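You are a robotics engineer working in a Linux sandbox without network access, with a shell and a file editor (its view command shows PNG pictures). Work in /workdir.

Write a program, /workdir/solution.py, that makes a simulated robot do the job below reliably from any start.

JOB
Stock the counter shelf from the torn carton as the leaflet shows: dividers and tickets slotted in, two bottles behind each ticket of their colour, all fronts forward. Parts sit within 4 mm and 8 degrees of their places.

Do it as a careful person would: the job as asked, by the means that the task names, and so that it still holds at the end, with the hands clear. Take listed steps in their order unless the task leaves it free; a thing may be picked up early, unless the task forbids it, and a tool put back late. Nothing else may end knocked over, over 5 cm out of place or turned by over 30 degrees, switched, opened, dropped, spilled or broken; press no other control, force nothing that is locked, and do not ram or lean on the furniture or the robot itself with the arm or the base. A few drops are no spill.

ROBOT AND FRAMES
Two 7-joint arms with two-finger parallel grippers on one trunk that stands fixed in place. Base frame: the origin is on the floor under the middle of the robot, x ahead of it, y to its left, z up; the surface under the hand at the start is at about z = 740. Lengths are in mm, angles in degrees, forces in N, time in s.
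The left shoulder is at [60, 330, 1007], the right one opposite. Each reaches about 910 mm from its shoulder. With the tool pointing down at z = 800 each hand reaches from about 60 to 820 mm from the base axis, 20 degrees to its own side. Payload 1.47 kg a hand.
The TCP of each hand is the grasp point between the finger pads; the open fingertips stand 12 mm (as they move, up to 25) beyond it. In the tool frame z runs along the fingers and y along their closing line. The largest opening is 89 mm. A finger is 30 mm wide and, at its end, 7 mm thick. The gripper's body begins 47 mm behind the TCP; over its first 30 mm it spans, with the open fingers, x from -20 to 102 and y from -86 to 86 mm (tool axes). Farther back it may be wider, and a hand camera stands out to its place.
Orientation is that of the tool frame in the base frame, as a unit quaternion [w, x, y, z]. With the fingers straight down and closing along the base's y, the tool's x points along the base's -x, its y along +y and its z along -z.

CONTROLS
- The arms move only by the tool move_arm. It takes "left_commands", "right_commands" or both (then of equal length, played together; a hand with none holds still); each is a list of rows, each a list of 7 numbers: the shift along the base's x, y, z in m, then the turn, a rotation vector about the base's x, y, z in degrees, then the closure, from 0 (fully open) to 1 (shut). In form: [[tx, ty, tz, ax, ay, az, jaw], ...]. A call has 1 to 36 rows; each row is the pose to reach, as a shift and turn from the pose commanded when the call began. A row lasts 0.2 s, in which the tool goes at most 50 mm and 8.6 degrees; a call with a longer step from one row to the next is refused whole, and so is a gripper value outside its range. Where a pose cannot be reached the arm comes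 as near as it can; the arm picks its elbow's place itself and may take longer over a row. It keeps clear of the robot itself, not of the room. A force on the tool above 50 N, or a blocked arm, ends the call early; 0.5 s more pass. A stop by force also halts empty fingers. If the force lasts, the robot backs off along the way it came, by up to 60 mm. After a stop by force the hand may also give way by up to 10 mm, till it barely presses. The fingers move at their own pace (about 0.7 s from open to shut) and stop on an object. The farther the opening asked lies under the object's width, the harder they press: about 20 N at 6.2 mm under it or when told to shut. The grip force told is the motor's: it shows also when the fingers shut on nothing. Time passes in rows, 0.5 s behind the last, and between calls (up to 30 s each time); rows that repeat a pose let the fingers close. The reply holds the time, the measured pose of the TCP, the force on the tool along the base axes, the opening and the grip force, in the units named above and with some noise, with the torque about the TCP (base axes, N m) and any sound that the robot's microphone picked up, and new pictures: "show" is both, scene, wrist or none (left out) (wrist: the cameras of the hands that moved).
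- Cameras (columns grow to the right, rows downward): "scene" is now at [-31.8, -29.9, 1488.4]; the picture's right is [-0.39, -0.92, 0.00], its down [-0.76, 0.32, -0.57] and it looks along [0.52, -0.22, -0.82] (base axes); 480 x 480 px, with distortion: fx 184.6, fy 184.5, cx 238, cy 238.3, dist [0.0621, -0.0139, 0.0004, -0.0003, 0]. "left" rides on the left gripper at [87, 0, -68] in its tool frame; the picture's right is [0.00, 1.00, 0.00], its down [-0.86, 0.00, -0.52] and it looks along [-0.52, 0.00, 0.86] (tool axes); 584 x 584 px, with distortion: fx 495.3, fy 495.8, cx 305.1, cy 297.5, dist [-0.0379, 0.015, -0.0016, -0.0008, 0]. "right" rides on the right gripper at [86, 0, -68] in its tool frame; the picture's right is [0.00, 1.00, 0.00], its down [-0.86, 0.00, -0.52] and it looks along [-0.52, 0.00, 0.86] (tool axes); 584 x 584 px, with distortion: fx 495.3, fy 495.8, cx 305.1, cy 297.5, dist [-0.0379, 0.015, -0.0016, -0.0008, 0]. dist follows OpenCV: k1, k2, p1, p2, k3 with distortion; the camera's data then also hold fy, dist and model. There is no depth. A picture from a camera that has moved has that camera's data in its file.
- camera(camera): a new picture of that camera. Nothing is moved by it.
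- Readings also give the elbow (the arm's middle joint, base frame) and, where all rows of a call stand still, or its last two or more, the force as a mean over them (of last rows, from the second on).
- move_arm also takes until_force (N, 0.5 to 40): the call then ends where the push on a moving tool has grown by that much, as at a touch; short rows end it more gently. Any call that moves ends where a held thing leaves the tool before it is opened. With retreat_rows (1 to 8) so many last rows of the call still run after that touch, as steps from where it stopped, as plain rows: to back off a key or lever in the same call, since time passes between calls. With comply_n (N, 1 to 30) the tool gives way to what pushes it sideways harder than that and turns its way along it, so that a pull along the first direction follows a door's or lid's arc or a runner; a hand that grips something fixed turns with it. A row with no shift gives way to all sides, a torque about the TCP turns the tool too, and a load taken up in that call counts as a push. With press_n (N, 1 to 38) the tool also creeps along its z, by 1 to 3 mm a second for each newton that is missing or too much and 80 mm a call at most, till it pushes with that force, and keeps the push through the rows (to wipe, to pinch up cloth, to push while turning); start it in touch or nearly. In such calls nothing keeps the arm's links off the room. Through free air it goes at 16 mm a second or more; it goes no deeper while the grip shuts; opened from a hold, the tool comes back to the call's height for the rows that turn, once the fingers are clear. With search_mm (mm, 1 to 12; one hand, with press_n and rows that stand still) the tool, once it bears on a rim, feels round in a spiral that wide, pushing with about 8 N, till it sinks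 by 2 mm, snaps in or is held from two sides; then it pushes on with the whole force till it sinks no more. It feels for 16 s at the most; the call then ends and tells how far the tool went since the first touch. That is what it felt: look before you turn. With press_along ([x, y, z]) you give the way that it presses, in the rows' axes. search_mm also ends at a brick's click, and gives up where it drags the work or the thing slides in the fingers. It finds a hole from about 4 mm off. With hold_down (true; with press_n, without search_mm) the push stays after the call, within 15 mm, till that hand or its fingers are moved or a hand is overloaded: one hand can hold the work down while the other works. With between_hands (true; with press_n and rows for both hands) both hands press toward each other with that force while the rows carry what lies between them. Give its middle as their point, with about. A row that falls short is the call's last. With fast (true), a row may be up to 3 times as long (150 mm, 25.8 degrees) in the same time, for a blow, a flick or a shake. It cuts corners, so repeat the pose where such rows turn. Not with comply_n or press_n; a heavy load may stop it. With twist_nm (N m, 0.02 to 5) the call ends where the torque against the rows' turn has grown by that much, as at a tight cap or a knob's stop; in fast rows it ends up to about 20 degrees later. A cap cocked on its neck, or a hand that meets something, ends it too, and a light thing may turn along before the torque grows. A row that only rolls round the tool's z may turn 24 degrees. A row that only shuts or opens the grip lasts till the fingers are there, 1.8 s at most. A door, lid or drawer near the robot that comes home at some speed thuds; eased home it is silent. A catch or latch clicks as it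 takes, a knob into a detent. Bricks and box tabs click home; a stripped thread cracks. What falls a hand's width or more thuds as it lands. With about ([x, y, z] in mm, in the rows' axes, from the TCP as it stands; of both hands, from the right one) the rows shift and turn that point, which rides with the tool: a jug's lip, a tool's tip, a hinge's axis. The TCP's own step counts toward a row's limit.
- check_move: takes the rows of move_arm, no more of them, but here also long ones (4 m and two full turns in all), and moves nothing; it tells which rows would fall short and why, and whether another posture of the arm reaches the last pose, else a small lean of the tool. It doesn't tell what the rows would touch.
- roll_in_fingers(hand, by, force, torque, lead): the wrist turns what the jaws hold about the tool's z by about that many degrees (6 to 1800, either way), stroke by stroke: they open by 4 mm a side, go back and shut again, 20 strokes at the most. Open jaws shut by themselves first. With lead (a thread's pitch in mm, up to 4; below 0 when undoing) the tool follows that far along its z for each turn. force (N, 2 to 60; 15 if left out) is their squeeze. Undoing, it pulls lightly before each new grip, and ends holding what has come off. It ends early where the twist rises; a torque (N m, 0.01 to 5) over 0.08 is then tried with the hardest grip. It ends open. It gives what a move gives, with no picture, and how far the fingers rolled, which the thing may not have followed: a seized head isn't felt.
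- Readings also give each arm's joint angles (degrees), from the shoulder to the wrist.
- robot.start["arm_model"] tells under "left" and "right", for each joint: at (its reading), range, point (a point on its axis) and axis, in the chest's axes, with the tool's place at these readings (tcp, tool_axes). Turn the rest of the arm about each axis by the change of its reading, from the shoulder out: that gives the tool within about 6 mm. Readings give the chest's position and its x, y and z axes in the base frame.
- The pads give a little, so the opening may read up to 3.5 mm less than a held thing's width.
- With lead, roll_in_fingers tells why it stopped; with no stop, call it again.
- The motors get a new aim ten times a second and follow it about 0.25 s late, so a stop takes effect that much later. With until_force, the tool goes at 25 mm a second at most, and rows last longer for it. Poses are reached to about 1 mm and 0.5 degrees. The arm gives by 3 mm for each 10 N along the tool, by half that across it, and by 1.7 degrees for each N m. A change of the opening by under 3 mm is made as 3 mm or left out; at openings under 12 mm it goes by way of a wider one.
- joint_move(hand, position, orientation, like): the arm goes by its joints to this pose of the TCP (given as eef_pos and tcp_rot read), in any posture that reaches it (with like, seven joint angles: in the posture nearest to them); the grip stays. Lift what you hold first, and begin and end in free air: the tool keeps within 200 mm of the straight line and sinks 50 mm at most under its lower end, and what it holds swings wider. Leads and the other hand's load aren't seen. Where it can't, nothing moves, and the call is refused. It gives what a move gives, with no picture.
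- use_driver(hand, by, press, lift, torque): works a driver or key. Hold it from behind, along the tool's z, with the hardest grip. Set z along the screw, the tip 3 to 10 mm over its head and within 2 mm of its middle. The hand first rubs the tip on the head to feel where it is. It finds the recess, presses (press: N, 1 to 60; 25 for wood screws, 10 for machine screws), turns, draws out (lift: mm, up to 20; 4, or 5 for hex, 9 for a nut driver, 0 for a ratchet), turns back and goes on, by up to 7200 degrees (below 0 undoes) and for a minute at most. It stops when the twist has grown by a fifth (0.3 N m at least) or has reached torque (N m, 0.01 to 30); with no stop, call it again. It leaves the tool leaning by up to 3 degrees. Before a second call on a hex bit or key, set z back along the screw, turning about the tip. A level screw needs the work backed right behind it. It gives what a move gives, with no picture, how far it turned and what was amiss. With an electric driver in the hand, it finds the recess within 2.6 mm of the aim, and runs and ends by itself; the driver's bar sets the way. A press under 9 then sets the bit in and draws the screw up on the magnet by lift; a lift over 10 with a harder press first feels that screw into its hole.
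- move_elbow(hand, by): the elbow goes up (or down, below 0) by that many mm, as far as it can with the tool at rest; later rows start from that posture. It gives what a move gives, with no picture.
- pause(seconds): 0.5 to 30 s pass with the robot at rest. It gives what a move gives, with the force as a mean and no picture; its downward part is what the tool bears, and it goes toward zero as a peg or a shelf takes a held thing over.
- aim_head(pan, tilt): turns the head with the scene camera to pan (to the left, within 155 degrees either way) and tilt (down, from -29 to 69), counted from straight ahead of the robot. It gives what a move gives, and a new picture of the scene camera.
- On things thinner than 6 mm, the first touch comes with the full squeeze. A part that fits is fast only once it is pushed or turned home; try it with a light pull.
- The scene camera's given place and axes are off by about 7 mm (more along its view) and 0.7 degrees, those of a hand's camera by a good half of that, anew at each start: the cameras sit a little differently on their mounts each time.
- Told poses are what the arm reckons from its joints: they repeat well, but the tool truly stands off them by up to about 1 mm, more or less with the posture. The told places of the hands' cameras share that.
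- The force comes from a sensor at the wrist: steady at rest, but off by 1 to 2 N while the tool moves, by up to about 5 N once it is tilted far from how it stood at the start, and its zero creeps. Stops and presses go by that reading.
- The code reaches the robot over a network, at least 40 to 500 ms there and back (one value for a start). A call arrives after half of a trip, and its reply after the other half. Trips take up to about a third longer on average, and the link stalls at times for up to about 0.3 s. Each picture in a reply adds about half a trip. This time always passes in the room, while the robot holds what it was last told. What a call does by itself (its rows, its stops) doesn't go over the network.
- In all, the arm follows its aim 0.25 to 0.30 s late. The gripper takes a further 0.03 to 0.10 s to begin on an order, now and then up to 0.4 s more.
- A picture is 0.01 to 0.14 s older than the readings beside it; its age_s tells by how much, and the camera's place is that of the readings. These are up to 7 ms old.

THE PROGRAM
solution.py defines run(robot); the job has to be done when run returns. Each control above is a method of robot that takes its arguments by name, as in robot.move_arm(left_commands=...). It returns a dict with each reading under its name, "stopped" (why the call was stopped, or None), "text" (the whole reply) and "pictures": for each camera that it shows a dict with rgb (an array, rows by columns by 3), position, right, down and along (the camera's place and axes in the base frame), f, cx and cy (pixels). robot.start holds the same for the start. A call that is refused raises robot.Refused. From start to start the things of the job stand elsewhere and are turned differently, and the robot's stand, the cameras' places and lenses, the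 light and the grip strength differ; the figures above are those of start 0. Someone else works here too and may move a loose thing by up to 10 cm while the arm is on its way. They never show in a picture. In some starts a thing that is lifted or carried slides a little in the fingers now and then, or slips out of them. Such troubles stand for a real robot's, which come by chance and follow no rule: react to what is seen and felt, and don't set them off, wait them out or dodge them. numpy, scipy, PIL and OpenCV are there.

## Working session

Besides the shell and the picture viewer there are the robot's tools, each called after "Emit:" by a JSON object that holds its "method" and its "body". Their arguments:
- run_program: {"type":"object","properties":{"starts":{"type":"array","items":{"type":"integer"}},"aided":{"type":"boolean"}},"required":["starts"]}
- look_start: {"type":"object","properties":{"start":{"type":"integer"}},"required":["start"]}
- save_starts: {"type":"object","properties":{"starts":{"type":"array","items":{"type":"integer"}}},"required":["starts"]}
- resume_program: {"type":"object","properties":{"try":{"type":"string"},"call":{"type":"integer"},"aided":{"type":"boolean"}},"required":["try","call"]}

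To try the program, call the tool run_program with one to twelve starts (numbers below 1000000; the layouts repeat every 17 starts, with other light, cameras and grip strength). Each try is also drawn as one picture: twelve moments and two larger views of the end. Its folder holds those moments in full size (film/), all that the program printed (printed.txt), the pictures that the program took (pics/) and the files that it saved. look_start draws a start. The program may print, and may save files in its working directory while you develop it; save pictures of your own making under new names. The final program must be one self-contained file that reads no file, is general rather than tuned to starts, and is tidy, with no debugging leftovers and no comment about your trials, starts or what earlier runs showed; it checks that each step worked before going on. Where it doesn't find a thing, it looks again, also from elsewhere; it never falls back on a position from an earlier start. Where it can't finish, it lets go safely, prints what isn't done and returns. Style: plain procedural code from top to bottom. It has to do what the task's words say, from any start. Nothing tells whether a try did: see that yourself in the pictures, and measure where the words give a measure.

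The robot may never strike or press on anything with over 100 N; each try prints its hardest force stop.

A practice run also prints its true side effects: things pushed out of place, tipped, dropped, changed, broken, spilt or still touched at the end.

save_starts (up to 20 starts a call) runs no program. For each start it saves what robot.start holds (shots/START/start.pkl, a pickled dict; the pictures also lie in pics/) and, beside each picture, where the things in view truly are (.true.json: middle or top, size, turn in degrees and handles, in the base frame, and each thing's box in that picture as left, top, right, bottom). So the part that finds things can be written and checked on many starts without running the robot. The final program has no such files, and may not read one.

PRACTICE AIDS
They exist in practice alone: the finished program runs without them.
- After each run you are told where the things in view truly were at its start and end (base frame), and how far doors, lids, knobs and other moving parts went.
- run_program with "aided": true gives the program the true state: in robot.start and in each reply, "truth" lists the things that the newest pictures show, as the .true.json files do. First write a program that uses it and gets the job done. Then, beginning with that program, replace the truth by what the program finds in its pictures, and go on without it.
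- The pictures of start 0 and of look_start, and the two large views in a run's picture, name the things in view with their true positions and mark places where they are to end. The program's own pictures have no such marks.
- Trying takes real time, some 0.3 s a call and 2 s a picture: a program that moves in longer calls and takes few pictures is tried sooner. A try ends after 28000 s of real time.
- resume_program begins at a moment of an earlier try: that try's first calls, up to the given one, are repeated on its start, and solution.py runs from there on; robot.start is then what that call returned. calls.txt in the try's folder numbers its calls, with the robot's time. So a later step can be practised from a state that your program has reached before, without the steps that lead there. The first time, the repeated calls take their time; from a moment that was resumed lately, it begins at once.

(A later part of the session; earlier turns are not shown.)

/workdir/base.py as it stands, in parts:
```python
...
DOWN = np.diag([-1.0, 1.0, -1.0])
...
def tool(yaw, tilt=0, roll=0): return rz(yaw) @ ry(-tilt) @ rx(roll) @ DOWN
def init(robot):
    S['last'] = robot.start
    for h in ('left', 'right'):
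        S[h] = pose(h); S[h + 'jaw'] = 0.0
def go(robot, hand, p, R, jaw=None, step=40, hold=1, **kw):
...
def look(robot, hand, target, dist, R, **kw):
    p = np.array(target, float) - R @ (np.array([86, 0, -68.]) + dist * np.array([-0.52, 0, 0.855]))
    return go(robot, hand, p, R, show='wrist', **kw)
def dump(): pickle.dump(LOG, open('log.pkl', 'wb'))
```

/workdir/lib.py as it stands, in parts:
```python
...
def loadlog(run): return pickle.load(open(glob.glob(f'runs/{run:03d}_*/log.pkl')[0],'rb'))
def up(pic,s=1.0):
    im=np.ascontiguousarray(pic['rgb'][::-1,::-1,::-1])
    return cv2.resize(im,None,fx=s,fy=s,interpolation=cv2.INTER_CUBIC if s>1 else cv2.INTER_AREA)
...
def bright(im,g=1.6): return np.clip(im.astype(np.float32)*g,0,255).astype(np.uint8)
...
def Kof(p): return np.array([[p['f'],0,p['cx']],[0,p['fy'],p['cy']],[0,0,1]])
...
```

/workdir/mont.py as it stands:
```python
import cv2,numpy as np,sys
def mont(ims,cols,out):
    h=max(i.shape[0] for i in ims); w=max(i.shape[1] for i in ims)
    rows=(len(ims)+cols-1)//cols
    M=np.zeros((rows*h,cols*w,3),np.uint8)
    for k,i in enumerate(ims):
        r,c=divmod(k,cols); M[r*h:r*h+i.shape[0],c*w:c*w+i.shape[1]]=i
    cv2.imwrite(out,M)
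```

View /workdir/v/a.png

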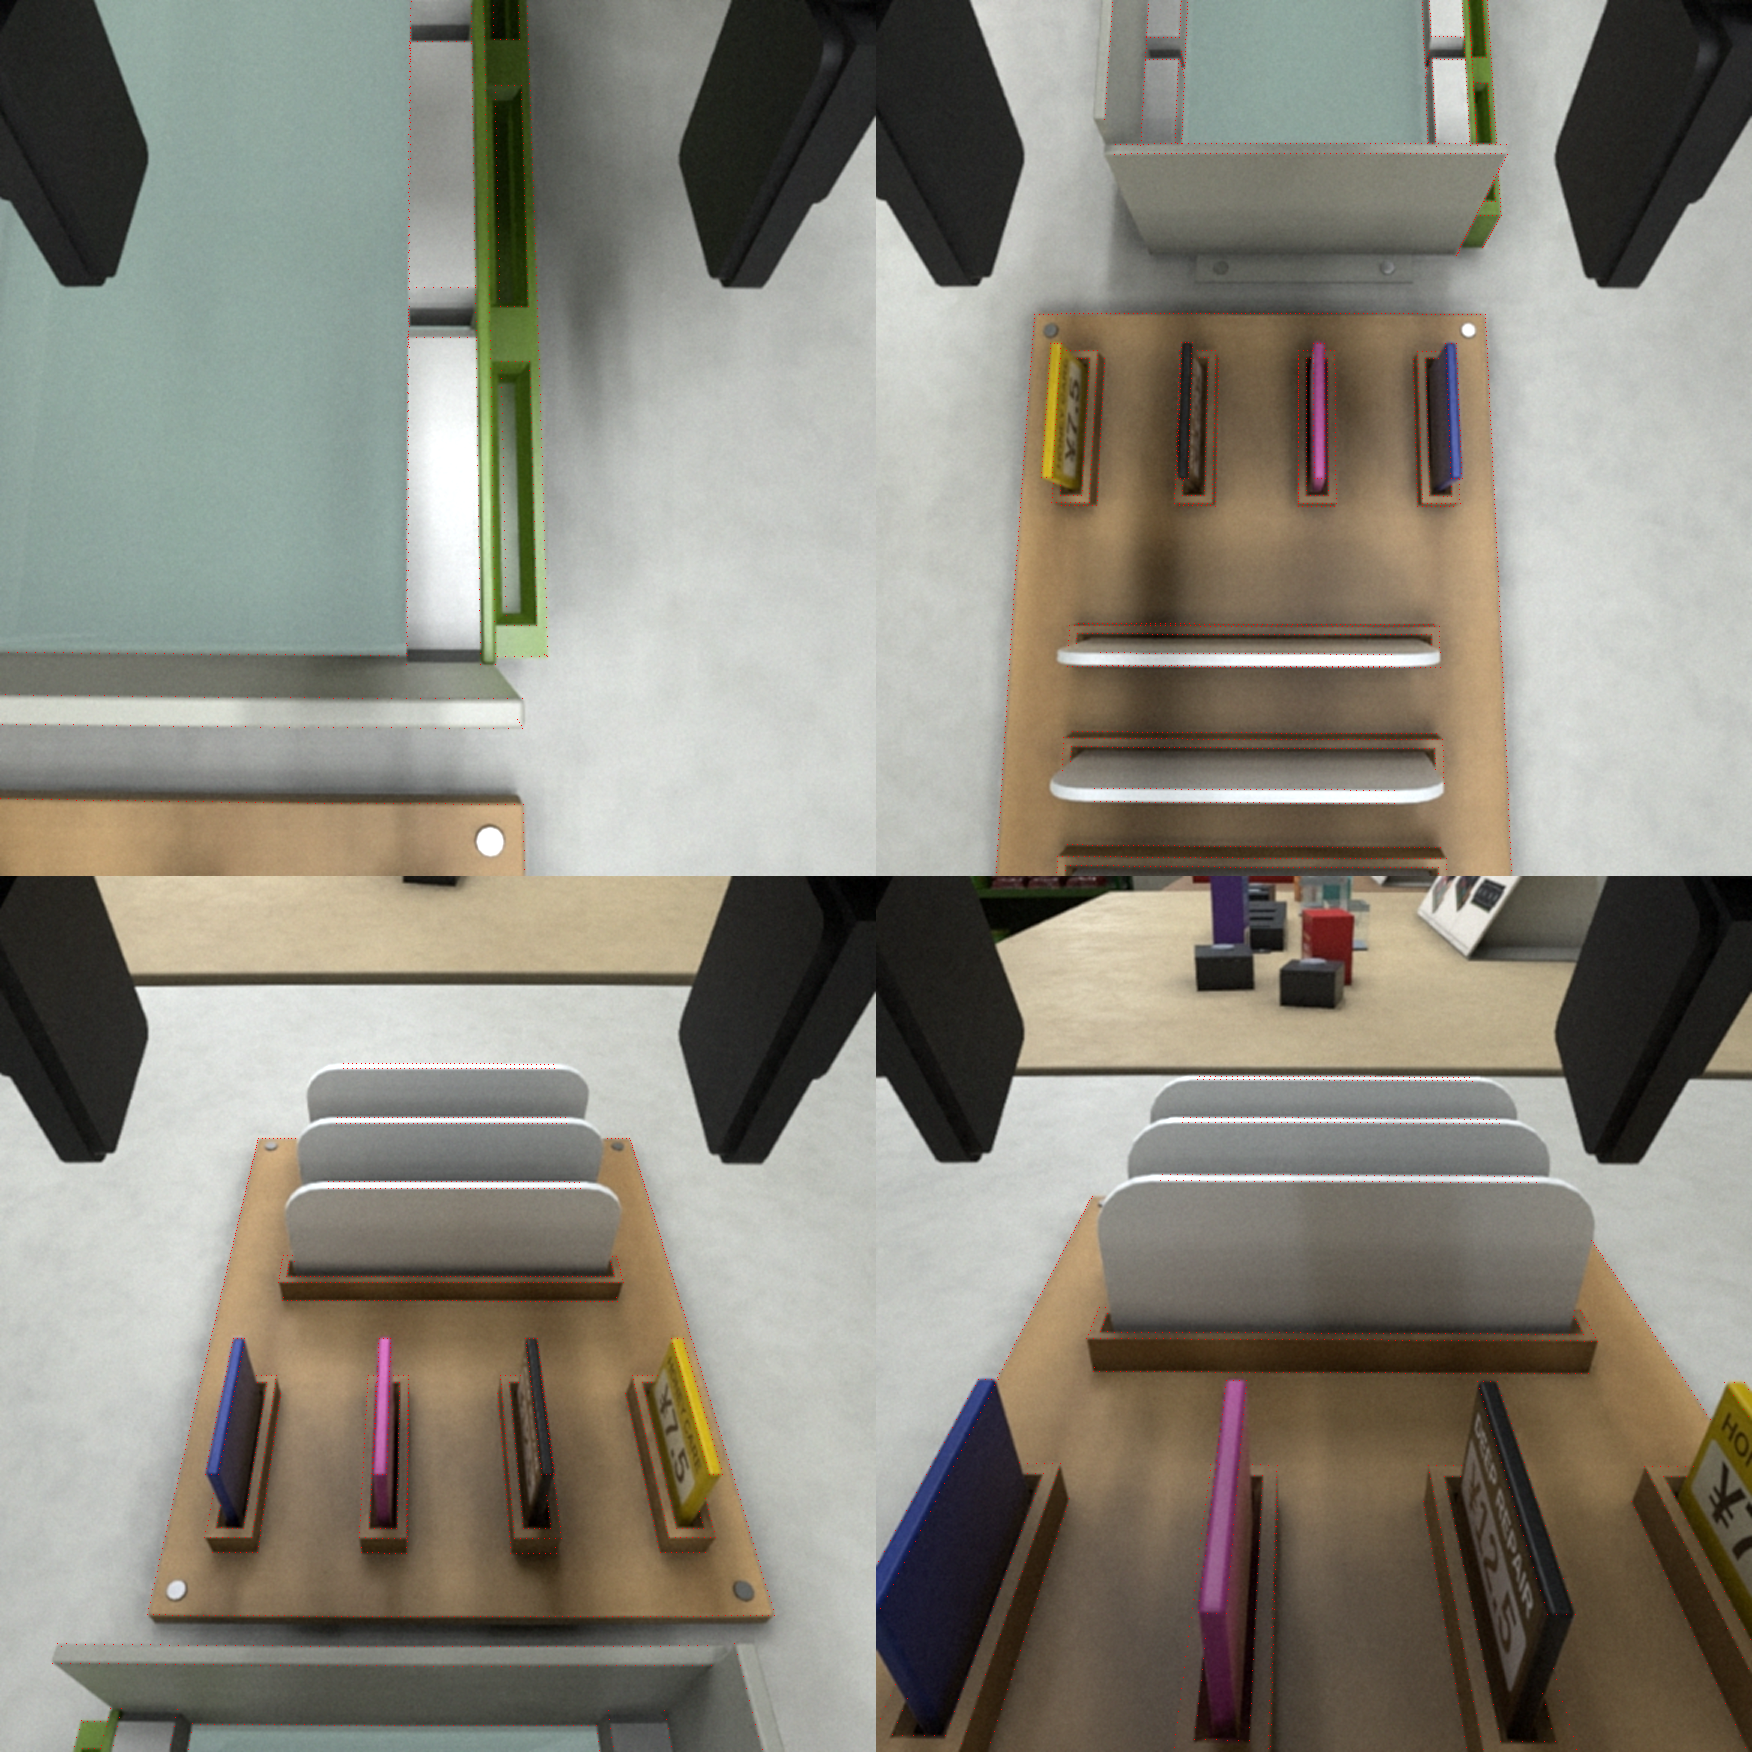

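```bash
cd /workdir; cat base.py > solution.py; cat >> solution.py <<'E'
def run(robot):
    init(robot)
    T = robot.start['truth']
    d = [t['centre'] for t in T if t['name'] == 'shelf divider']
    d = max(d, key=lambda c: c[1])
    C = np.array([d[0] - 20, d[1] - 400, 760])
    go(robot, 'left', [350, 350, 1100], DOWN)
    go(robot, 'right', [C[0] - 100, C[1], 1080], DOWN, show='wrist')
    look(robot, 'right', C, 330, tool(0, 20))
    look(robot, 'right', C + [0, 120, 0], 400, tool(-90, -15))
    look(robot, 'right', C + [-20, 0, 0], 340, tool(-180, 0))
    look(robot, 'right', C + [0, 50, 0], 340, tool(-270, 0))
    B = [t['centre'] for t in T if t['name'] == 'travel shampoo']
    if any(abs(b[0] - 505) < 3 and abs(b[1] + 276) < 3 for b in B):
        go(robot, 'right', [550, -270, 1020], tool(-130))
        go(robot, 'right', [600, -330, 1020], tool(0, 20))
        for y in (-330, -380):
            look(robot, 'right', [865, y, 810], 200, tool(0, 30))
        look(robot, 'right', [865, -370, 810], 170, tool(0, 30))
        look(robot, 'right', [865, -270, 880], 400, tool(0, 35))
    else:
        B = [b for b in B if b[0] < 520]
        yaws = [-295, -255, -215, -175, -135, -95, -55, -20]
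        for b in B:
            for yaw in yaws:
                az = np.degrees(np.arctan2(b[1] + 330, b[0] - 60))
                look(robot, 'right', [b[0], b[1], 815], 250, tool(yaw + az, 15))
            yaws = yaws[::-1]
    dump()
E
```

```text
(no output)
```

Emit:
{"method": "run_program", "body": {"starts": [0,8,14], "aided": true}}

```text
start 0: the program ran to its end; ended at 89 s after 38 calls; force stops 0; side effects: none; picture: runs/005_start0/film.png
truly, at the start (base frame, mm): shelf divider middle [635.0, 100.0, 777.0], turned -90.0 degrees; shelf divider middle [635.0, 58.0, 777.0], turned -90.0 degrees; shelf divider middle [635.0, 16.0, 777.0], turned -90.0 degrees; shelf ticket middle [610.0, -72.0, 769.0], turned -90.0 degrees; travel shampoo middle [506.0, -285.0, 807.0], turned 62.0 degrees; travel shampoo middle [727.0, -694.0, 812.0], turned 70.0 degrees; shelf ticket middle [710.0, -72.0, 769.0], turned -90.0 degrees; travel shampoo middle [865.0, -655.0, 807.0], turned -164.0 degrees; travel shampoo middle [474.0, -391.0, 807.0], turned -68.0 degrees; shelf ticket middle [560.0, -72.0, 769.0], turned -90.0 degrees; travel shampoo middle [425.0, -643.0, 807.0], turned -69.0 degrees; travel shampoo middle [731.0, -535.0, 812.0], turned -154.0 degrees; shelf ticket middle [660.0, -72.0, 769.0], turned -90.0 degrees; travel shampoo middle [749.0, -258.0, 807.0], turned -73.0 degrees; travel shampoo middle [451.0, -485.0, 807.0], turned -135.0 degrees
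truly, at the end (base frame, mm): shelf divider middle [635.0, 100.0, 777.0], turned -90.0 degrees; shelf divider middle [635.0, 58.0, 777.0], turned -90.0 degrees; shelf divider middle [635.0, 16.0, 777.0], turned -90.0 degrees; shelf ticket middle [610.0, -72.0, 769.0], turned -90.0 degrees; travel shampoo middle [506.0, -285.0, 807.0], turned 62.0 degrees; travel shampoo middle [727.0, -694.0, 812.0], turned 70.0 degrees; shelf ticket middle [710.0, -72.0, 769.0], turned -90.0 degrees; travel shampoo middle [865.0, -655.0, 807.0], turned -164.0 degrees; travel shampoo middle [474.0, -391.0, 807.0], turned -68.0 degrees; shelf ticket middle [560.0, -72.0, 769.0], turned -90.0 degrees; travel shampoo middle [425.0, -643.0, 807.0], turned -69.0 degrees; travel shampoo middle [731.0, -535.0, 812.0], turned -154.0 degrees; shelf ticket middle [660.0, -72.0, 769.0], turned -90.0 degrees; travel shampoo middle [749.0, -258.0, 807.0], turned -73.0 degrees; travel shampoo middle [451.0, -485.0, 807.0], turned -135.0 degrees; torn carton middle [651.0, -624.0, 782.0], turned -90.0 degrees
.12 -0.22  0.12] None [69.9, 50.9, -114.3, 132.8, 58.9, 87.3, 54.6] 52.4 88.7 [-0.3, 0.2, 0.4]
go right [ 351.9 -676.1  944.4] err [-0.7 -0.5  0.3] [-0.01 -0.17 -0.17] None [30.1, 40.7, -101.9, 122.2, 55.8, 79.7, 62.4] 55.0 88.7 [-0.3, 0.2, 0.3]
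go right [ 390.3 -715.3  944.4] err [-0.5 -0.2  0.2] [ 0.29  0.13 -0.25] None [4.7, 37.4, -77.2, 99.8, 46.4, 87.1, 33.4] 57.1 88.7 [-0.5, 0.4, 0.6]
go right [ 444.9 -720.7  944.4] err [-0.5 -0.2  0.2] [ 0.06  0.09 -0.04] None [-7.1, 43.5, -63.0, 79.5, 39.9, 94.9, 5.6] 59.4 88.7 [-0.2, 0.2, 0.4]
go right [ 490.2 -689.7  944.4] err [-0.5 -0.2  0.2] [-0.18  0.14  0.05] None [-4.3, 44.7, -56.7, 73.0, 30.6, 94.5, -22.5] 61.8 88.7 [-0.2, 0.2, 0.4]
go right [ 505.  -636.9  944.4] err [-0.5 -0.2 -0.3] [ 0.15 -0.05  0.22] None [9.4, 35.7, -54.9, 86.3, 17.8, 82.8, -51.0] 64.0 88.7 [0.0, 0.1, -0.1]
go right [ 482.3 -586.9  944.4] err [-0.6 -0.  -0.2] [ 0.02  0.03 -0.06] None [26.1, 16.2, -56.4, 109.3, -1.1, 65.9, -73.5] 66.3 88.7 [0.1, 0.1, 0.0]
go right [ 432.8 -563.2  944.4] err [-0.2 -0.3  0. ] [-0.04  0.02  0.14] None [32.6, -13.9, -55.7, 130.4, -31.3, 57.1, -90.0] 68.5 88.7 [0.2, 0.2, 0.0]
go right [ 385.6 -573.1  944.4] err [-0.6 -0.3 -0.4] [-0.26 -0.15  0.14] None [26.3, -35.3, -54.8, 142.1, -46.5, 55.5, -119.7] 70.8 88.7 [0.1, 0.2, -0.1]
go right [ 391.  -431.7  944.4] err [-0.9  0.   0. ] [-0.27 -0.14  0.13] None [31.8, -44.0, -40.7, 152.3, -44.1, 58.6, -119.3] 72.7 88.7 [-0.2, 0.1, 0.2]
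go right [ 432.4 -407.   944.4] err [-0.1  0.2  0.4] [-0.22  0.07 -0.21] None [33.1, -23.3, -34.4, 140.8, -32.7, 59.6, -85.6] 74.9 88.7 [-0.2, 0.1, -0.1]
go right [ 487.  -413.3  944.4] err [-0.3 -0.4  0. ] [0.17 0.1  0.14] None [31.2, -1.2, -35.4, 121.7, -15.8, 66.1, -60.3] 77.2 88.7 [0.2, 0.1, -0.2]
go right [ 524.6 -453.2  944.4] err [-0.  -0.5  0.1] [-0.1   0.11 -0.09] None [26.9, 16.9, -42.5, 103.3, 2.0, 76.0, -39.5] 79.4 88.7 [0.2, 0.2, -0.1]
go right [ 527.9 -508.   944.4] err [-0.4 -0.5  0.5] [ 0.02  0.09 -0.08] None [17.4, 25.7, -46.5, 93.6, 15.4, 83.7, -15.6] 81.8 88.7 [0.2, 0.5, 0.1]
go right [ 495.1 -552.   944.4] err [-0.4 -0.6 -0.2] [0.02 0.   0.03] None [16.0, 24.1, -55.0, 98.8, 24.3, 82.9, 11.1] 83.9 88.7 [-0.1, 0.3, 0.1]
go right [ 441.7 -564.7  944.4] err [-0.4 -0.4  0.3] [ 0.22  0.15 -0.22] None [26.9, 7.9, -67.3, 116.1, 20.9, 71.0, 47.4] 86.3 88.7 [-0.5, 0.5, 0.1]
go right [ 392.7 -540.1  944.4] err [-0.9 -0.3  0.6] [ 0.13 -0.03 -0.17] None [14.8, -24.0, -50.8, 137.7, -4.4, 54.8, 105.2] 88.7 88.7 [-0.2, 0.2, 0.3]

start 8: the program ran to its end; ended at 35 s after 12 calls; force stops 0; side effects: none; picture: runs/005_start8/film.png
truly, at the start (base frame, mm): shelf divider middle [635.0, 150.0, 777.0], turned -90.0 degrees; shelf divider middle [635.0, 108.0, 777.0], turned -90.0 degrees; shelf divider middle [635.0, 66.0, 777.0], turned -90.0 degrees; shelf ticket middle [610.0, -22.0, 769.0], turned -90.0 degrees; travel shampoo middle [505.0, -276.0, 807.0], turned 32.0 degrees; travel shampoo middle [733.0, -649.0, 812.0], turned -150.0 degrees; shelf ticket middle [710.0, -22.0, 769.0], turned -90.0 degrees; travel shampoo middle [676.0, -499.0, 812.0], turned -23.0 degrees; travel shampoo middle [836.0, -529.0, 807.0],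 turned -145.0 degrees; shelf ticket middle [560.0, -22.0, 769.0], turned -90.0 degrees; travel shampoo middle [492.0, -395.0, 807.0], turned -92.0 degrees; travel shampoo middle [568.0, -650.0, 812.0], turned -77.0 degrees; shelf ticket middle [660.0, -22.0, 769.0], turned -90.0 degrees; travel shampoo middle [610.0, -778.0, 807.0], turned -128.0 degrees; travel shampoo middle [568.0, -533.0, 812.0], turned -160.0 degrees
truly, at the end (base frame, mm): shelf divider middle [635.0, 150.0, 777.0], turned -90.0 degrees; shelf divider middle [635.0, 108.0, 777.0], turned -90.0 degrees; shelf divider middle [635.0, 66.0, 777.0], turned -90.0 degrees; shelf ticket middle [610.0, -22.0, 769.0], turned -90.0 degrees; travel shampoo middle [505.0, -276.0, 807.0], turned 32.0 degrees; travel shampoo middle [733.0, -649.0, 812.0], turned -150.0 degrees; shelf ticket middle [710.0, -22.0, 769.0], turned -90.0 degrees; travel shampoo middle [676.0, -499.0, 812.0], turned -23.0 degrees; travel shampoo middle [836.0, -529.0, 807.0], turned -145.0 degrees; shelf ticket middle [560.0, -22.0, 769.0], turned -90.0 degrees; travel shampoo middle [492.0, -395.0, 807.0], turned -92.0 degrees; travel shampoo middle [568.0, -650.0, 812.0], turned -77.0 degrees; shelf ticket middle [660.0, -22.0, 769.0], turned -90.0 degrees; travel shampoo middle [610.0, -778.0, 807.0], turned -128.0 degrees; travel shampoo middle [568.0, -533.0, 812.0], turned -160.0 degrees; shelf leaflet middle [878.0, -193.0, 873.0], turned -97.0 degrees
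go left [ 350  350 1100] err [-0.1  0.5 -0.6] [0. 0. 0.] None [49.6, -46.7, -32.3, 125.5, -22.9, 95.9, -156.3] 2.1 88.9 [-0.1, -0.2, -0.4]
go right [ 515. -250. 1080.] err [0.4 0.  0.3] [-0.11  0.11  0.  ] None [61.7, -4.9, -49.4, 101.8, -3.8, 81.5, -167.0] 4.2 88.9 [0.1, 0.4, -0.5]
go right [ 461.3 -250.   932. ] err [-0.   0.1  0.5] [-0.13 -0.04  0.09] None [51.5, -26.6, -38.8, 149.2, -35.8, 37.2, -140.9] 6.1 88.9 [-0.2, 0.0, -0.4]
go right [ 615.   -83.1 1056.2] err [-0.6  0.3 -0.7] [-0.05  0.16  0.02] None [47.8, 27.1, -41.1, 74.5, 32.5, 82.9, -83.3] 9.7 88.9 [-0.2, 0.5, -0.8]
go right [ 685.8 -250.   982.7] err [ 0.3 -0.2 -0.3] [ 0.11  0.11 -0.23] None [39.9, 45.0, -56.7, 66.9, 36.4, 85.6, -10.4] 13.2 88.9 [-0.3, 0.3, -0.2]
go right [ 615.  -290.8  982.7] err [-0.3  0.1  0.5] [ 0.16 -0.32 -0.  ] None [61.4, 42.4, -80.6, 91.7, 42.4, 82.2, 67.2] 16.7 88.9 [-0.3, -0.3, -0.1]
go right [ 550 -270 1020] err [0.1 0.6 0. ] [-0.16 -0.2  -0.1 ] None [72.4, 7.5, -68.8, 104.7, 7.2, 72.6, -48.3] 21.5 88.9 [-0.3, 0.1, -0.6]
go right [ 600 -330 1020] err [-0.1 -0.1  0.1] [0.11 0.08 0.02] None [80.1, -10.2, -76.7, 116.9, -14.5, 46.2, -169.8] 25.9 88.9 [0.0, 0.0, 0.1]
go right [ 797.9 -330.   890.2] err [0.2 0.8 1.2] [-0.14  0.2   0.08] None [148.1, -48.5, -136.4, 82.9, -51.3, 35.4, -151.1] 28.3 88.9 [-1.0, 0.1, 1.5]
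go right [ 797.9 -380.   890.2] err [-0.5  0.2 -0.5] [-0.06  0.2   0.22] None [143.6, -49.1, -136.1, 82.7, -48.5, 34.4, -157.5] 30.0 88.9 [-0.6, -0.3, 0.1]
go right [ 824.2 -370.   875.8] err [-0.1  1.4  1.7] [ 0.27 -0.13  0.31] None [148.3, -55.0, -137.0, 74.1, -49.6, 36.4, -158.1] 31.4 90.0 [-2.6, 0.2, 3.5]
go right [ 607.9 -270.  1034.5] err [-0.4 -0.2 -0.1] [ 0.03 -0.02 -0.11] None [71.8, -15.6, -62.1, 126.5, -36.7, 29.9, -146.5] 34.2 88.9 [-0.5, 0.0, -0.5]

start 14: the program ran to its end; ended at 62 s after 30 calls; force stops 0; side effects: none; picture: runs/005_start14/film.png
truly, at the start (base frame, mm): shelf divider middle [585.0, 150.0, 777.0], turned -90.0 degrees; shelf divider middle [585.0, 108.0, 777.0], turned -90.0 degrees; shelf divider middle [585.0, 66.0, 777.0], turned -90.0 degrees; shelf ticket middle [560.0, -22.0, 769.0], turned -90.0 degrees; travel shampoo middle [739.0, -309.0, 807.0], turned -47.0 degrees; travel shampoo middle [635.0, -675.0, 812.0], turned 156.0 degrees; shelf ticket middle [660.0, -22.0, 769.0], turned -90.0 degrees; travel shampoo middle [679.0, -393.0, 807.0], turned 31.0 degrees; travel shampoo middle [453.0, -377.0, 807.0], turned 63.0 degrees; shelf ticket middle [510.0, -22.0, 769.0], turned -90.0 degrees; travel shampoo middle [342.0, -443.0, 807.0], turned -136.0 degrees; travel shampoo middle [522.0, -646.0, 812.0], turned -103.0 degrees; shelf ticket middle [610.0, -22.0, 769.0], turned -90.0 degrees; travel shampoo middle [741.0, -481.0, 807.0], turned 126.0 degrees; travel shampoo middle [429.0, -691.0, 807.0], turned -173.0 degrees
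truly, at the end (base frame, mm): shelf divider middle [585.0, 150.0, 777.0], turned -90.0 degrees; shelf divider middle [585.0, 108.0, 777.0], turned -90.0 degrees; shelf divider middle [585.0, 66.0, 777.0], turned -90.0 degrees; shelf ticket middle [560.0, -22.0, 769.0], turned -90.0 degrees; travel shampoo middle [739.0, -309.0, 807.0], turned -47.0 degrees; travel shampoo middle [635.0, -675.0, 812.0], turned 156.0 degrees; shelf ticket middle [660.0, -22.0, 769.0], turned -90.0 degrees; travel shampoo middle [679.0, -393.0, 807.0], turned 31.0 degrees; travel shampoo middle [453.0, -377.0, 807.0], turned 63.0 degrees; shelf ticket middle [510.0, -22.0, 769.0], turned -90.0 degrees; travel shampoo middle [342.0, -443.0, 807.0], turned -136.0 degrees; travel shampoo middle [522.0, -646.0, 812.0], turned -103.0 degrees; shelf ticket middle [610.0, -22.0, 769.0], turned -90.0 degrees; travel shampoo middle [741.0, -481.0, 807.0], turned 126.0 degrees; travel shampoo middle [429.0, -691.0, 807.0], turned -173.0 degrees; torn carton middle [601.0, -574.0, 782.0], turned -90.0 degrees
0. ] [-0.15 -0.21  0.09] None [71.9, -72.6, -51.8, 152.7, -63.4, 87.1, -102.2] 30.5 89.0 [0.2, 0.0, 0.4]
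go right [ 282.2 -389.5  944.4] err [-0.2  0.2 -0.3] [-0.13 -0.21 -0.  ] None [52.2, -89.1, -37.3, 164.8, -53.5, 99.5, -98.0] 32.0 89.0 [0.0, -0.1, 0.4]
go right [ 323.7 -364.9  944.4] err [ 0.8 -0.   0.1] [0.19 0.04 0.02] None [57.8, -61.3, -41.1, 154.7, -48.7, 88.4, -60.7] 33.8 89.0 [0.0, -0.2, 0.1]
go right [ 378.2 -371.4  944.4] err [ 0.7 -0.8 -0.4] [-0.18 -0.28 -0.  ] None [61.9, -38.0, -51.4, 139.8, -39.6, 81.8, -31.6] 35.7 89.0 [0.0, 0.0, 0.4]
go right [ 415.8 -411.4  944.4] err [ 0.4 -0.2 -0.1] [-0.12  0.23  0.12] None [62.6, -20.5, -64.6, 127.1, -24.5, 78.5, -13.0] 37.8 89.0 [0.2, -0.1, 0.1]
go right [ 418.8 -466.2  944.4] err [ 0.2 -0.1  0.1] [0.13 0.08 0.12] None [59.3, -12.7, -75.5, 121.8, -11.8, 77.2, 6.8] 39.6 89.0 [0.2, 0.1, 0.6]
go right [ 385.9 -510.2  944.4] err [-0.2 -0.2  0.1] [-0.1   0.08  0.  ] None [40.9, -18.8, -68.0, 125.9, -9.8, 74.6, 36.6] 41.7 89.0 [0.4, 0.1, 0.3]
go right [ 332.5 -522.7  944.4] err [0.3 0.1 0.2] [-0.04 -0.21 -0.22] None [16.6, -32.3, -53.3, 138.5, -12.4, 68.9, 71.6] 43.5 89.0 [0.3, 0.3, 0.3]
go right [ 283.5 -497.9  944.4] err [ 0.2 -0.1  0.2] [-0.28 -0.19 -0.12] None [-7.4, -48.3, -36.3, 155.3, -13.1, 63.7, 108.1] 45.6 89.0 [0.1, -0.2, 0.5]
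go right [ 353.9 -719.3  944.4] err [-0.1 -0.2  0.3] [ 0.19  0.09 -0.16] None [11.5, 9.9, -73.6, 118.0, 28.3, 60.4, 83.3] 47.8 89.0 [0.1, 0.0, 0.4]
go right [ 389.7 -760.9  944.4] err [-0.4 -0.1 -0.4] [ 0.23  0.09 -0.02] None [-16.6, 30.4, -53.2, 91.7, 36.1, 82.0, 42.3] 49.9 89.0 [0.1, 0.0, 0.2]
go right [ 443.8 -769.8  944.4] err [-0.2  0.3  0.1] [-0.    0.1  -0.23] None [-26.7, 42.4, -41.6, 67.5, 30.6, 94.1, 14.0] 51.9 89.0 [0.0, 0.1, 0.4]
go right [ 491.  -741.9  944.4] err [0.6 0.1 0. ] [ 0.07 -0.14 -0.  ] None [-25.3, 46.3, -34.2, 57.6, 20.7, 96.8, -14.6] 53.8 89.0 [0.1, 0.0, 0.6]
go right [ 509.2 -690.1  944.4] err [0.2 0.7 0. ] [0.1  0.06 0.17] None [-12.7, 36.3, -33.0, 74.7, 8.7, 85.2, -44.6] 55.6 89.0 [0.0, -0.1, 0.6]
go right [ 489.9 -638.8  944.4] err [ 0.4 -0.   0.3] [0.02 0.08 0.07] None [-4.6, 18.1, -28.8, 100.4, -6.3, 68.2, -70.7] 57.7 89.0 [0.0, -0.3, 0.4]
go right [ 442.1 -611.8  944.4] err [-0.6  0.1 -0.1] [-0.08  0.01  0.05] None [-3.9, -1.7, -26.8, 124.6, -18.7, 52.7, -100.6] 59.8 89.0 [0.1, -0.2, 0.2]
go right [ 394.3 -618.7  944.4] err [-0.1  0.6 -0.4] [0.15 0.12 0.06] None [-4.6, -14.7, -32.7, 137.8, -21.5, 43.3, -138.7] 61.6 89.0 [0.1, -0.1, 0.3]
```

```bash
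cd /workdir; sed -i 's/def loadlog(run): .*/def loadlog(run,s="*"): return pickle.load(open(glob.glob(f"runs\/{run:03d}_start{s}\/log.pkl")[0],"rb"))/' lib.py; python3 - <<'E'
from lib import *
L=loadlog(5,8)
print([t for t in L[-1]['truth'] if 'leaf' in t['name']])
mont([bright(up(L[i]['pictures']['right'],1.5),1.2) for i in (8,9,10,11)],2,'v/a.png')
L=loadlog(5,0)
mont([bright(up(L[i]['pictures']['right'])[130:480,170:410],1.4) for i in range(6,38)],8,'v/b.png')
E
```

```text
[{'name': 'shelf leaflet', 'centre': [878.0, -193.0, 873.0], 'size': [420.0, 193.0, 265.0], 'yaw': -97.0, 'tilt': 0, 'foot_top_z': [740.0, 1005.0]}]
```

View /workdir/v/a.png

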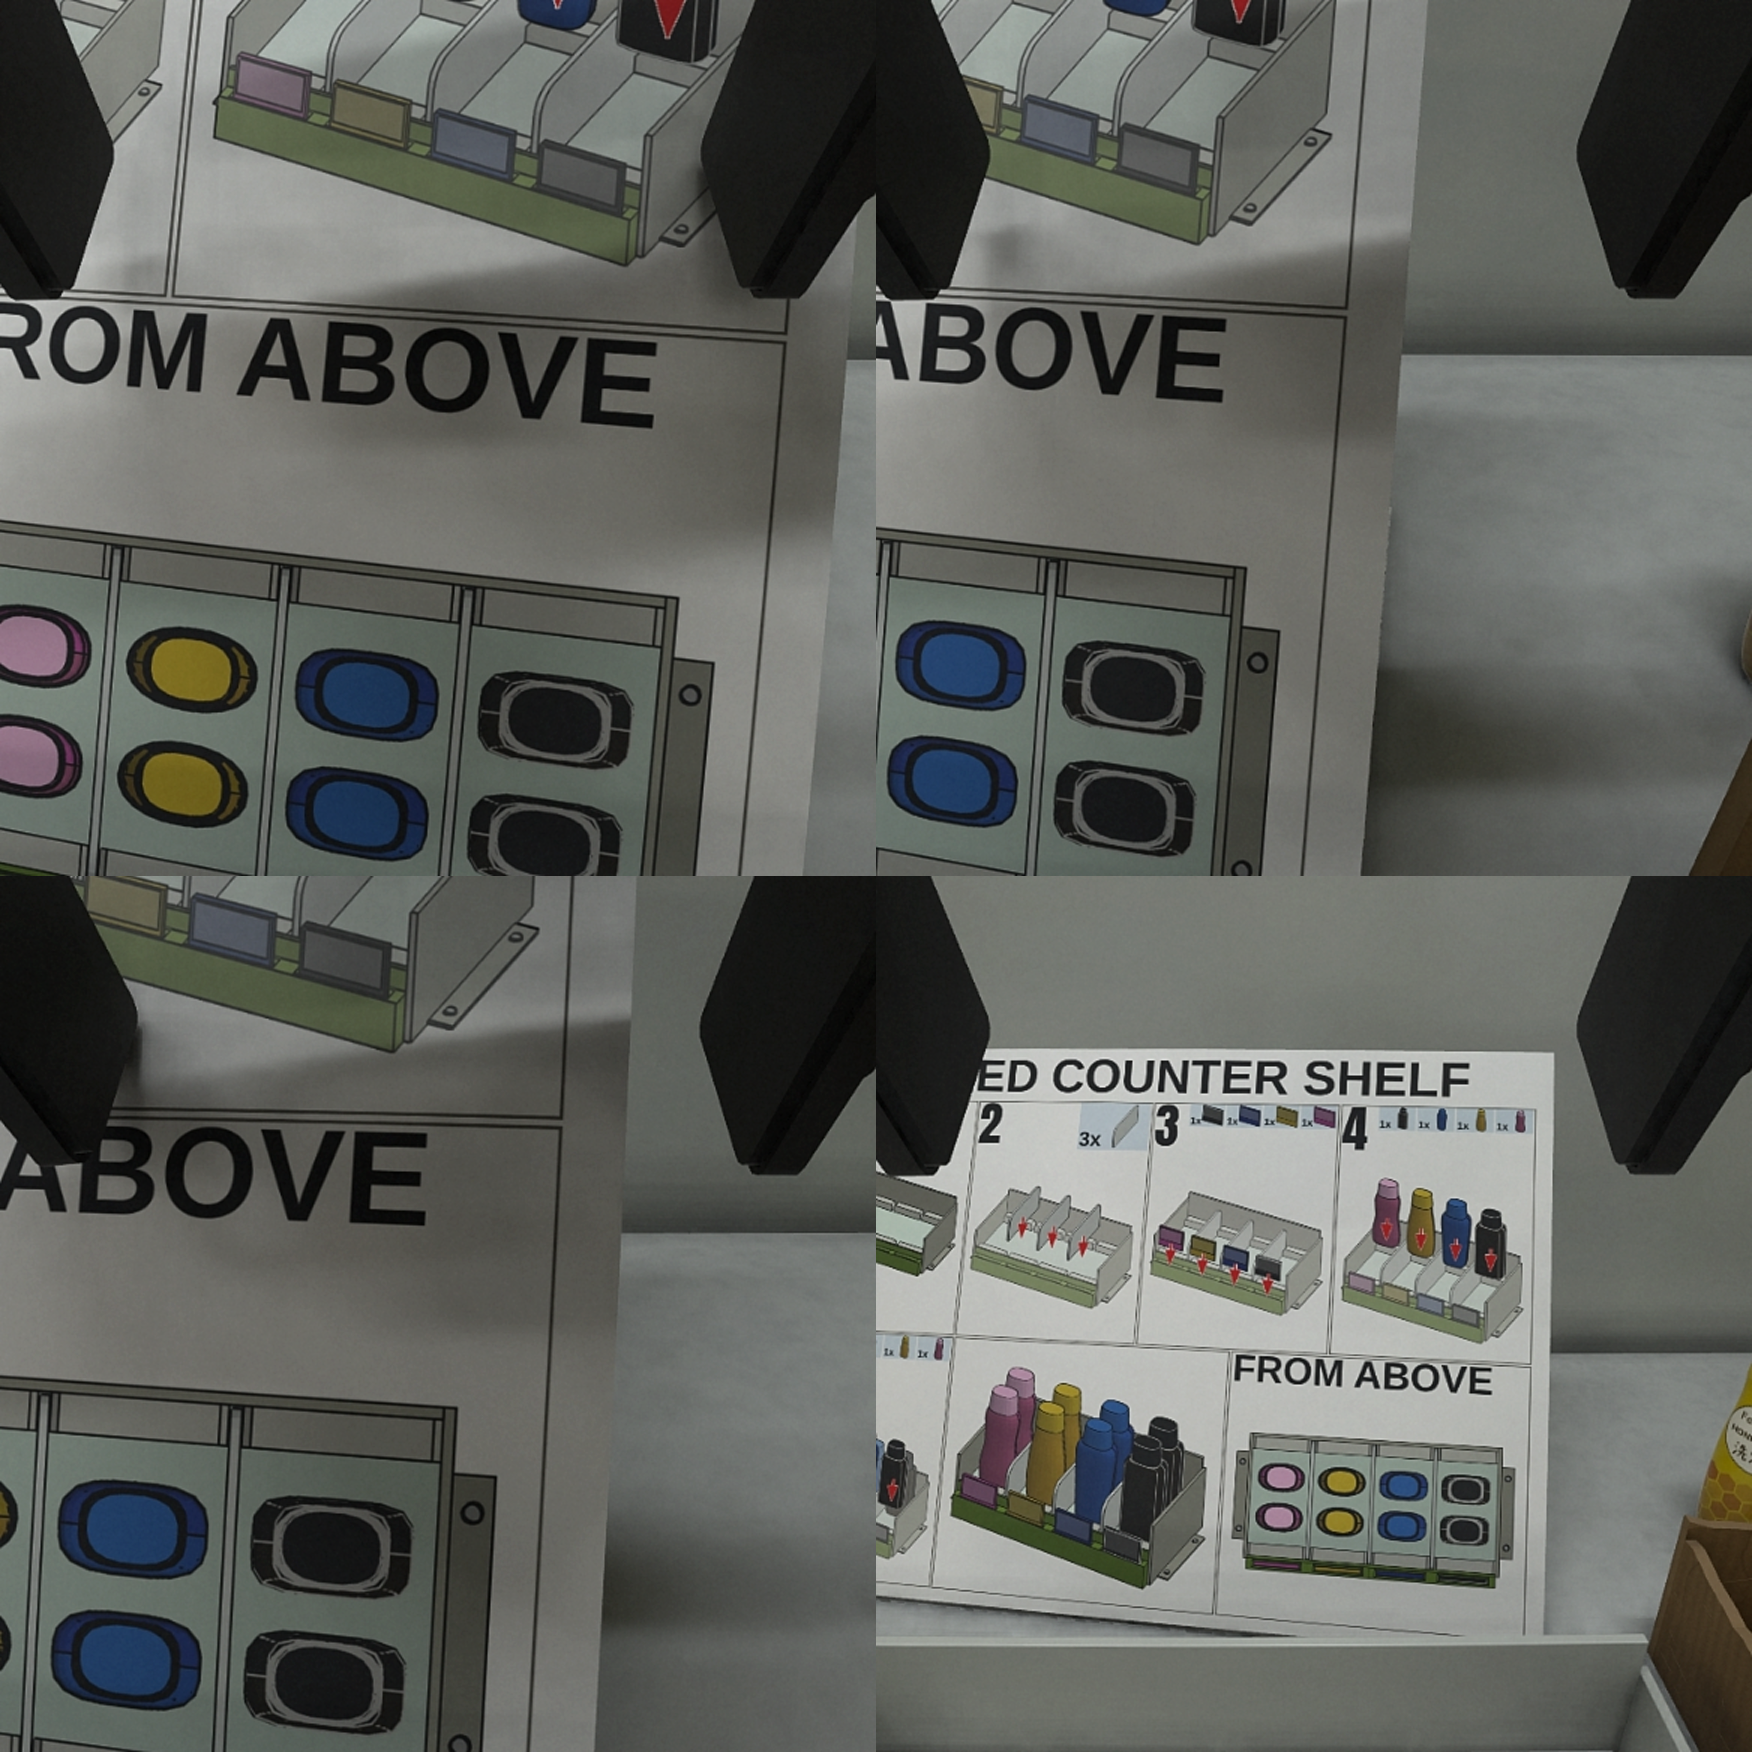

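View /workdir/v/b.png

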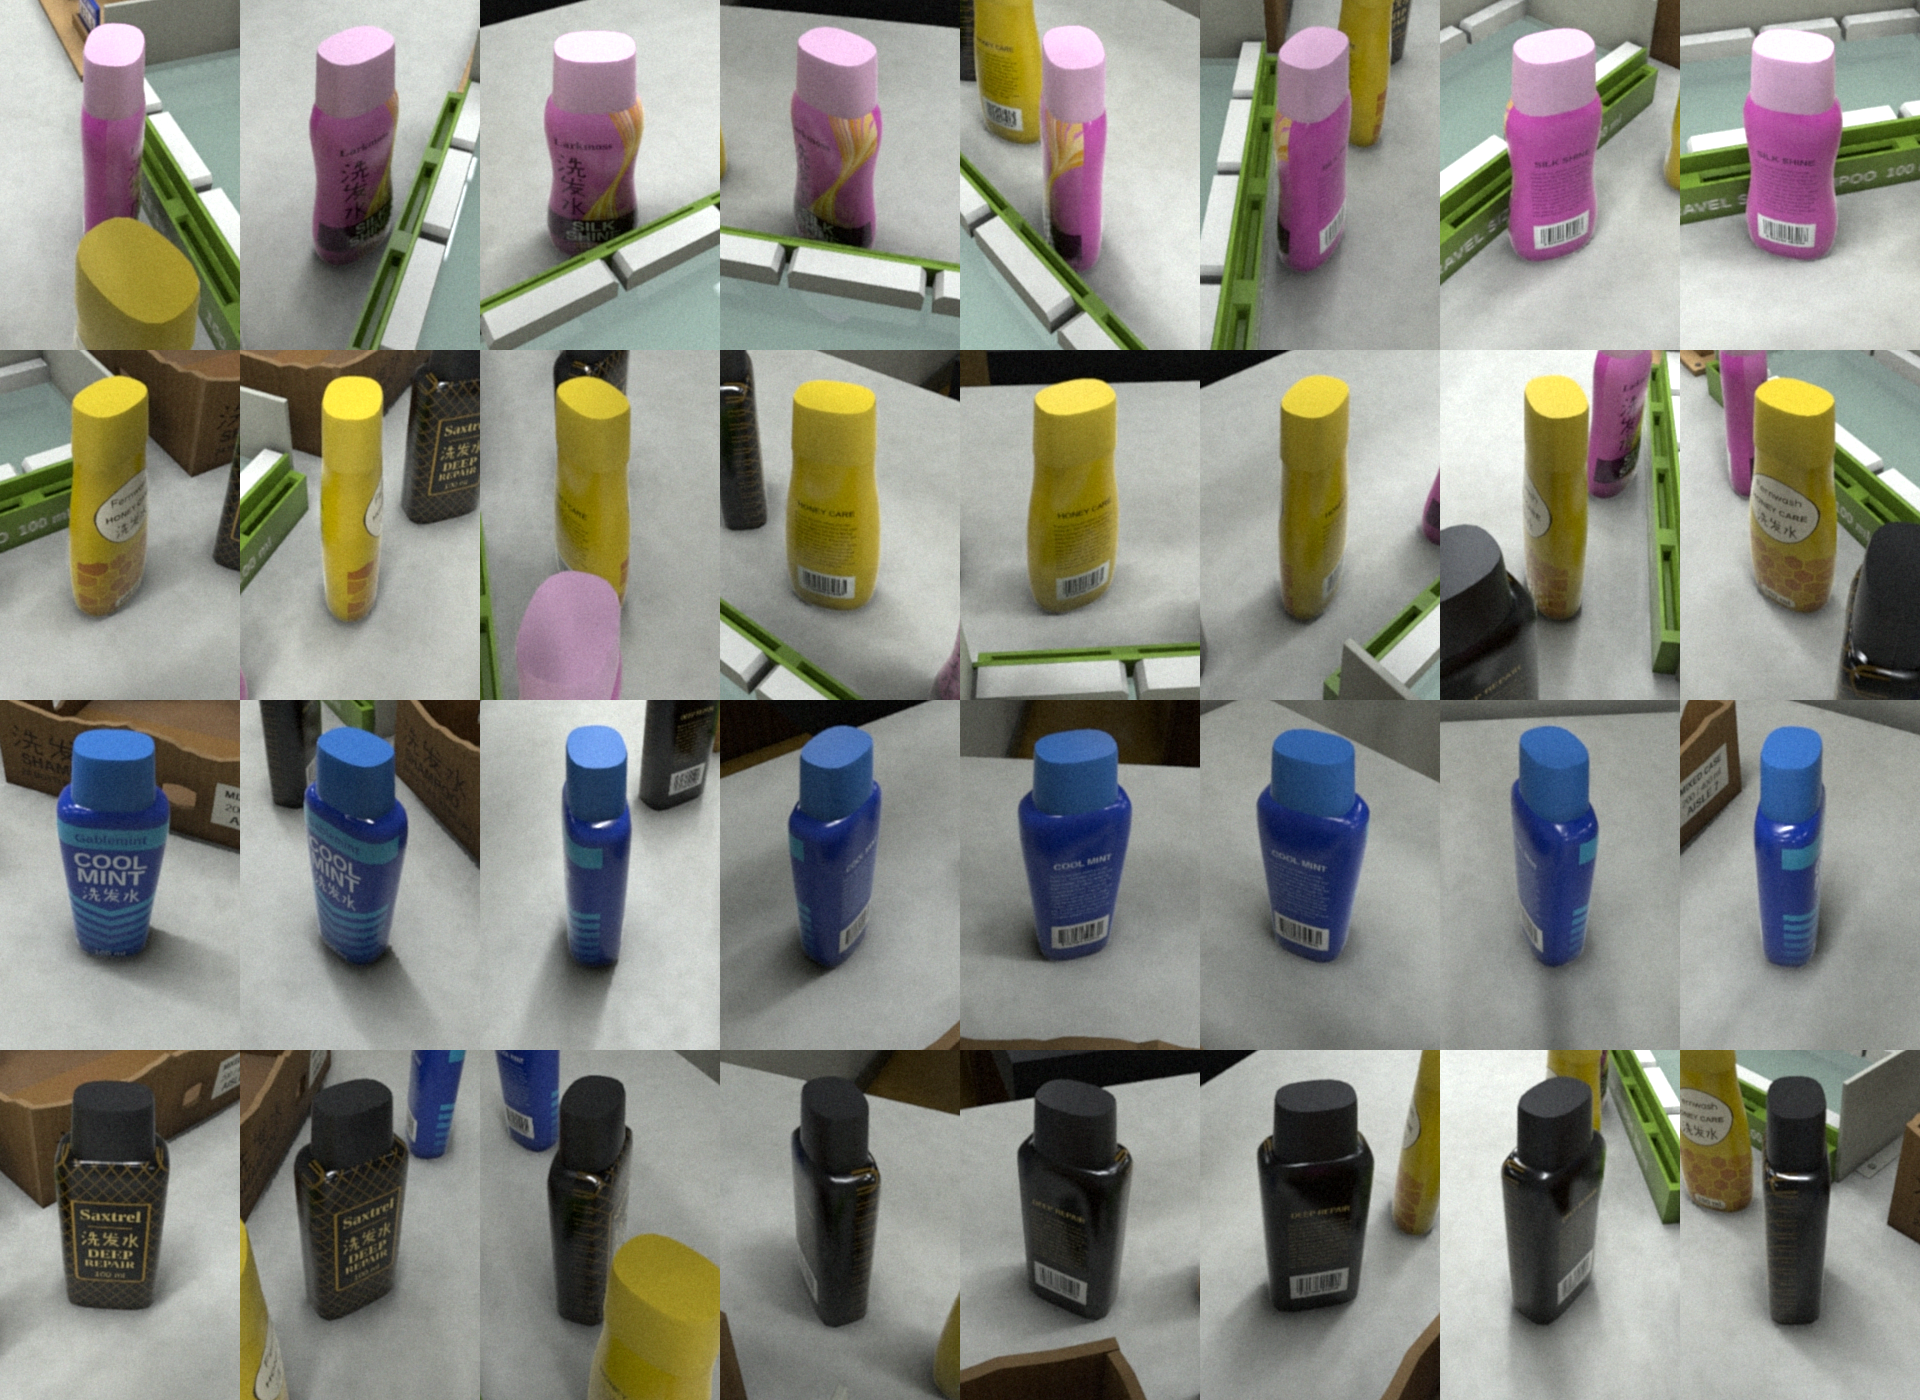

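```bash
cd /workdir; python3 - <<'E'
from lib import *
L=loadlog(5,8)
def und(p,uv): return cv2.undistortPoints(np.array(uv,float).reshape(-1,1,2),Kof(p),np.array(p['dist'],float),P=Kof(p)).reshape(-1,2)
def raw(x,y,ox,oy): return (583-((x-ox+.5)/1.5-.5),583-((y-oy+.5)/1.5-.5))
out=[]
for i,pts,W,(ox,oy) in [(11,[(1251,1432),(1503,1447),(1495,1587),(1246,1568)],[(70.5,144),(70.5,-144),(-82.5,-140),(-82.5,140)],(876,876)),
  (8,[(116,580),(670,648),(283,603),(93,848),(259,873)],[(53.5,70),(53.5,-140),(53.5,0),(-53.5,70),(-53.5,0)],(0,0))]:
    p=L[i]['pictures']['right']; im=cv2.undistort(p['rgb'][...,::-1],Kof(p),np.array(p['dist'],float))
    s=4
    dst=np.array([((160-y)*s,(90-x)*s) for x,y in W],float)
    H,_=cv2.findHomography(und(p,[raw(x,y,ox,oy) for x,y in pts]),dst)
    r=bright(cv2.warpPerspective(im,H,(320*s,180*s),flags=cv2.INTER_CUBIC),1.7)
    for x in (22,-22,53.5,-53.5,67.5,-67.5): cv2.line(r,(0,int((90-x)*s)),(1280,int((90-x)*s)),(0,0,255),1)
    for y in (-105,-35,35,105,0,70,-70): cv2.line(r,(int((160-y)*s),0),(int((160-y)*s),720),(0,0,255),1)
    out.append(r)
mont(out,1,'v/a.png')
E
```

```text
(no output)
```

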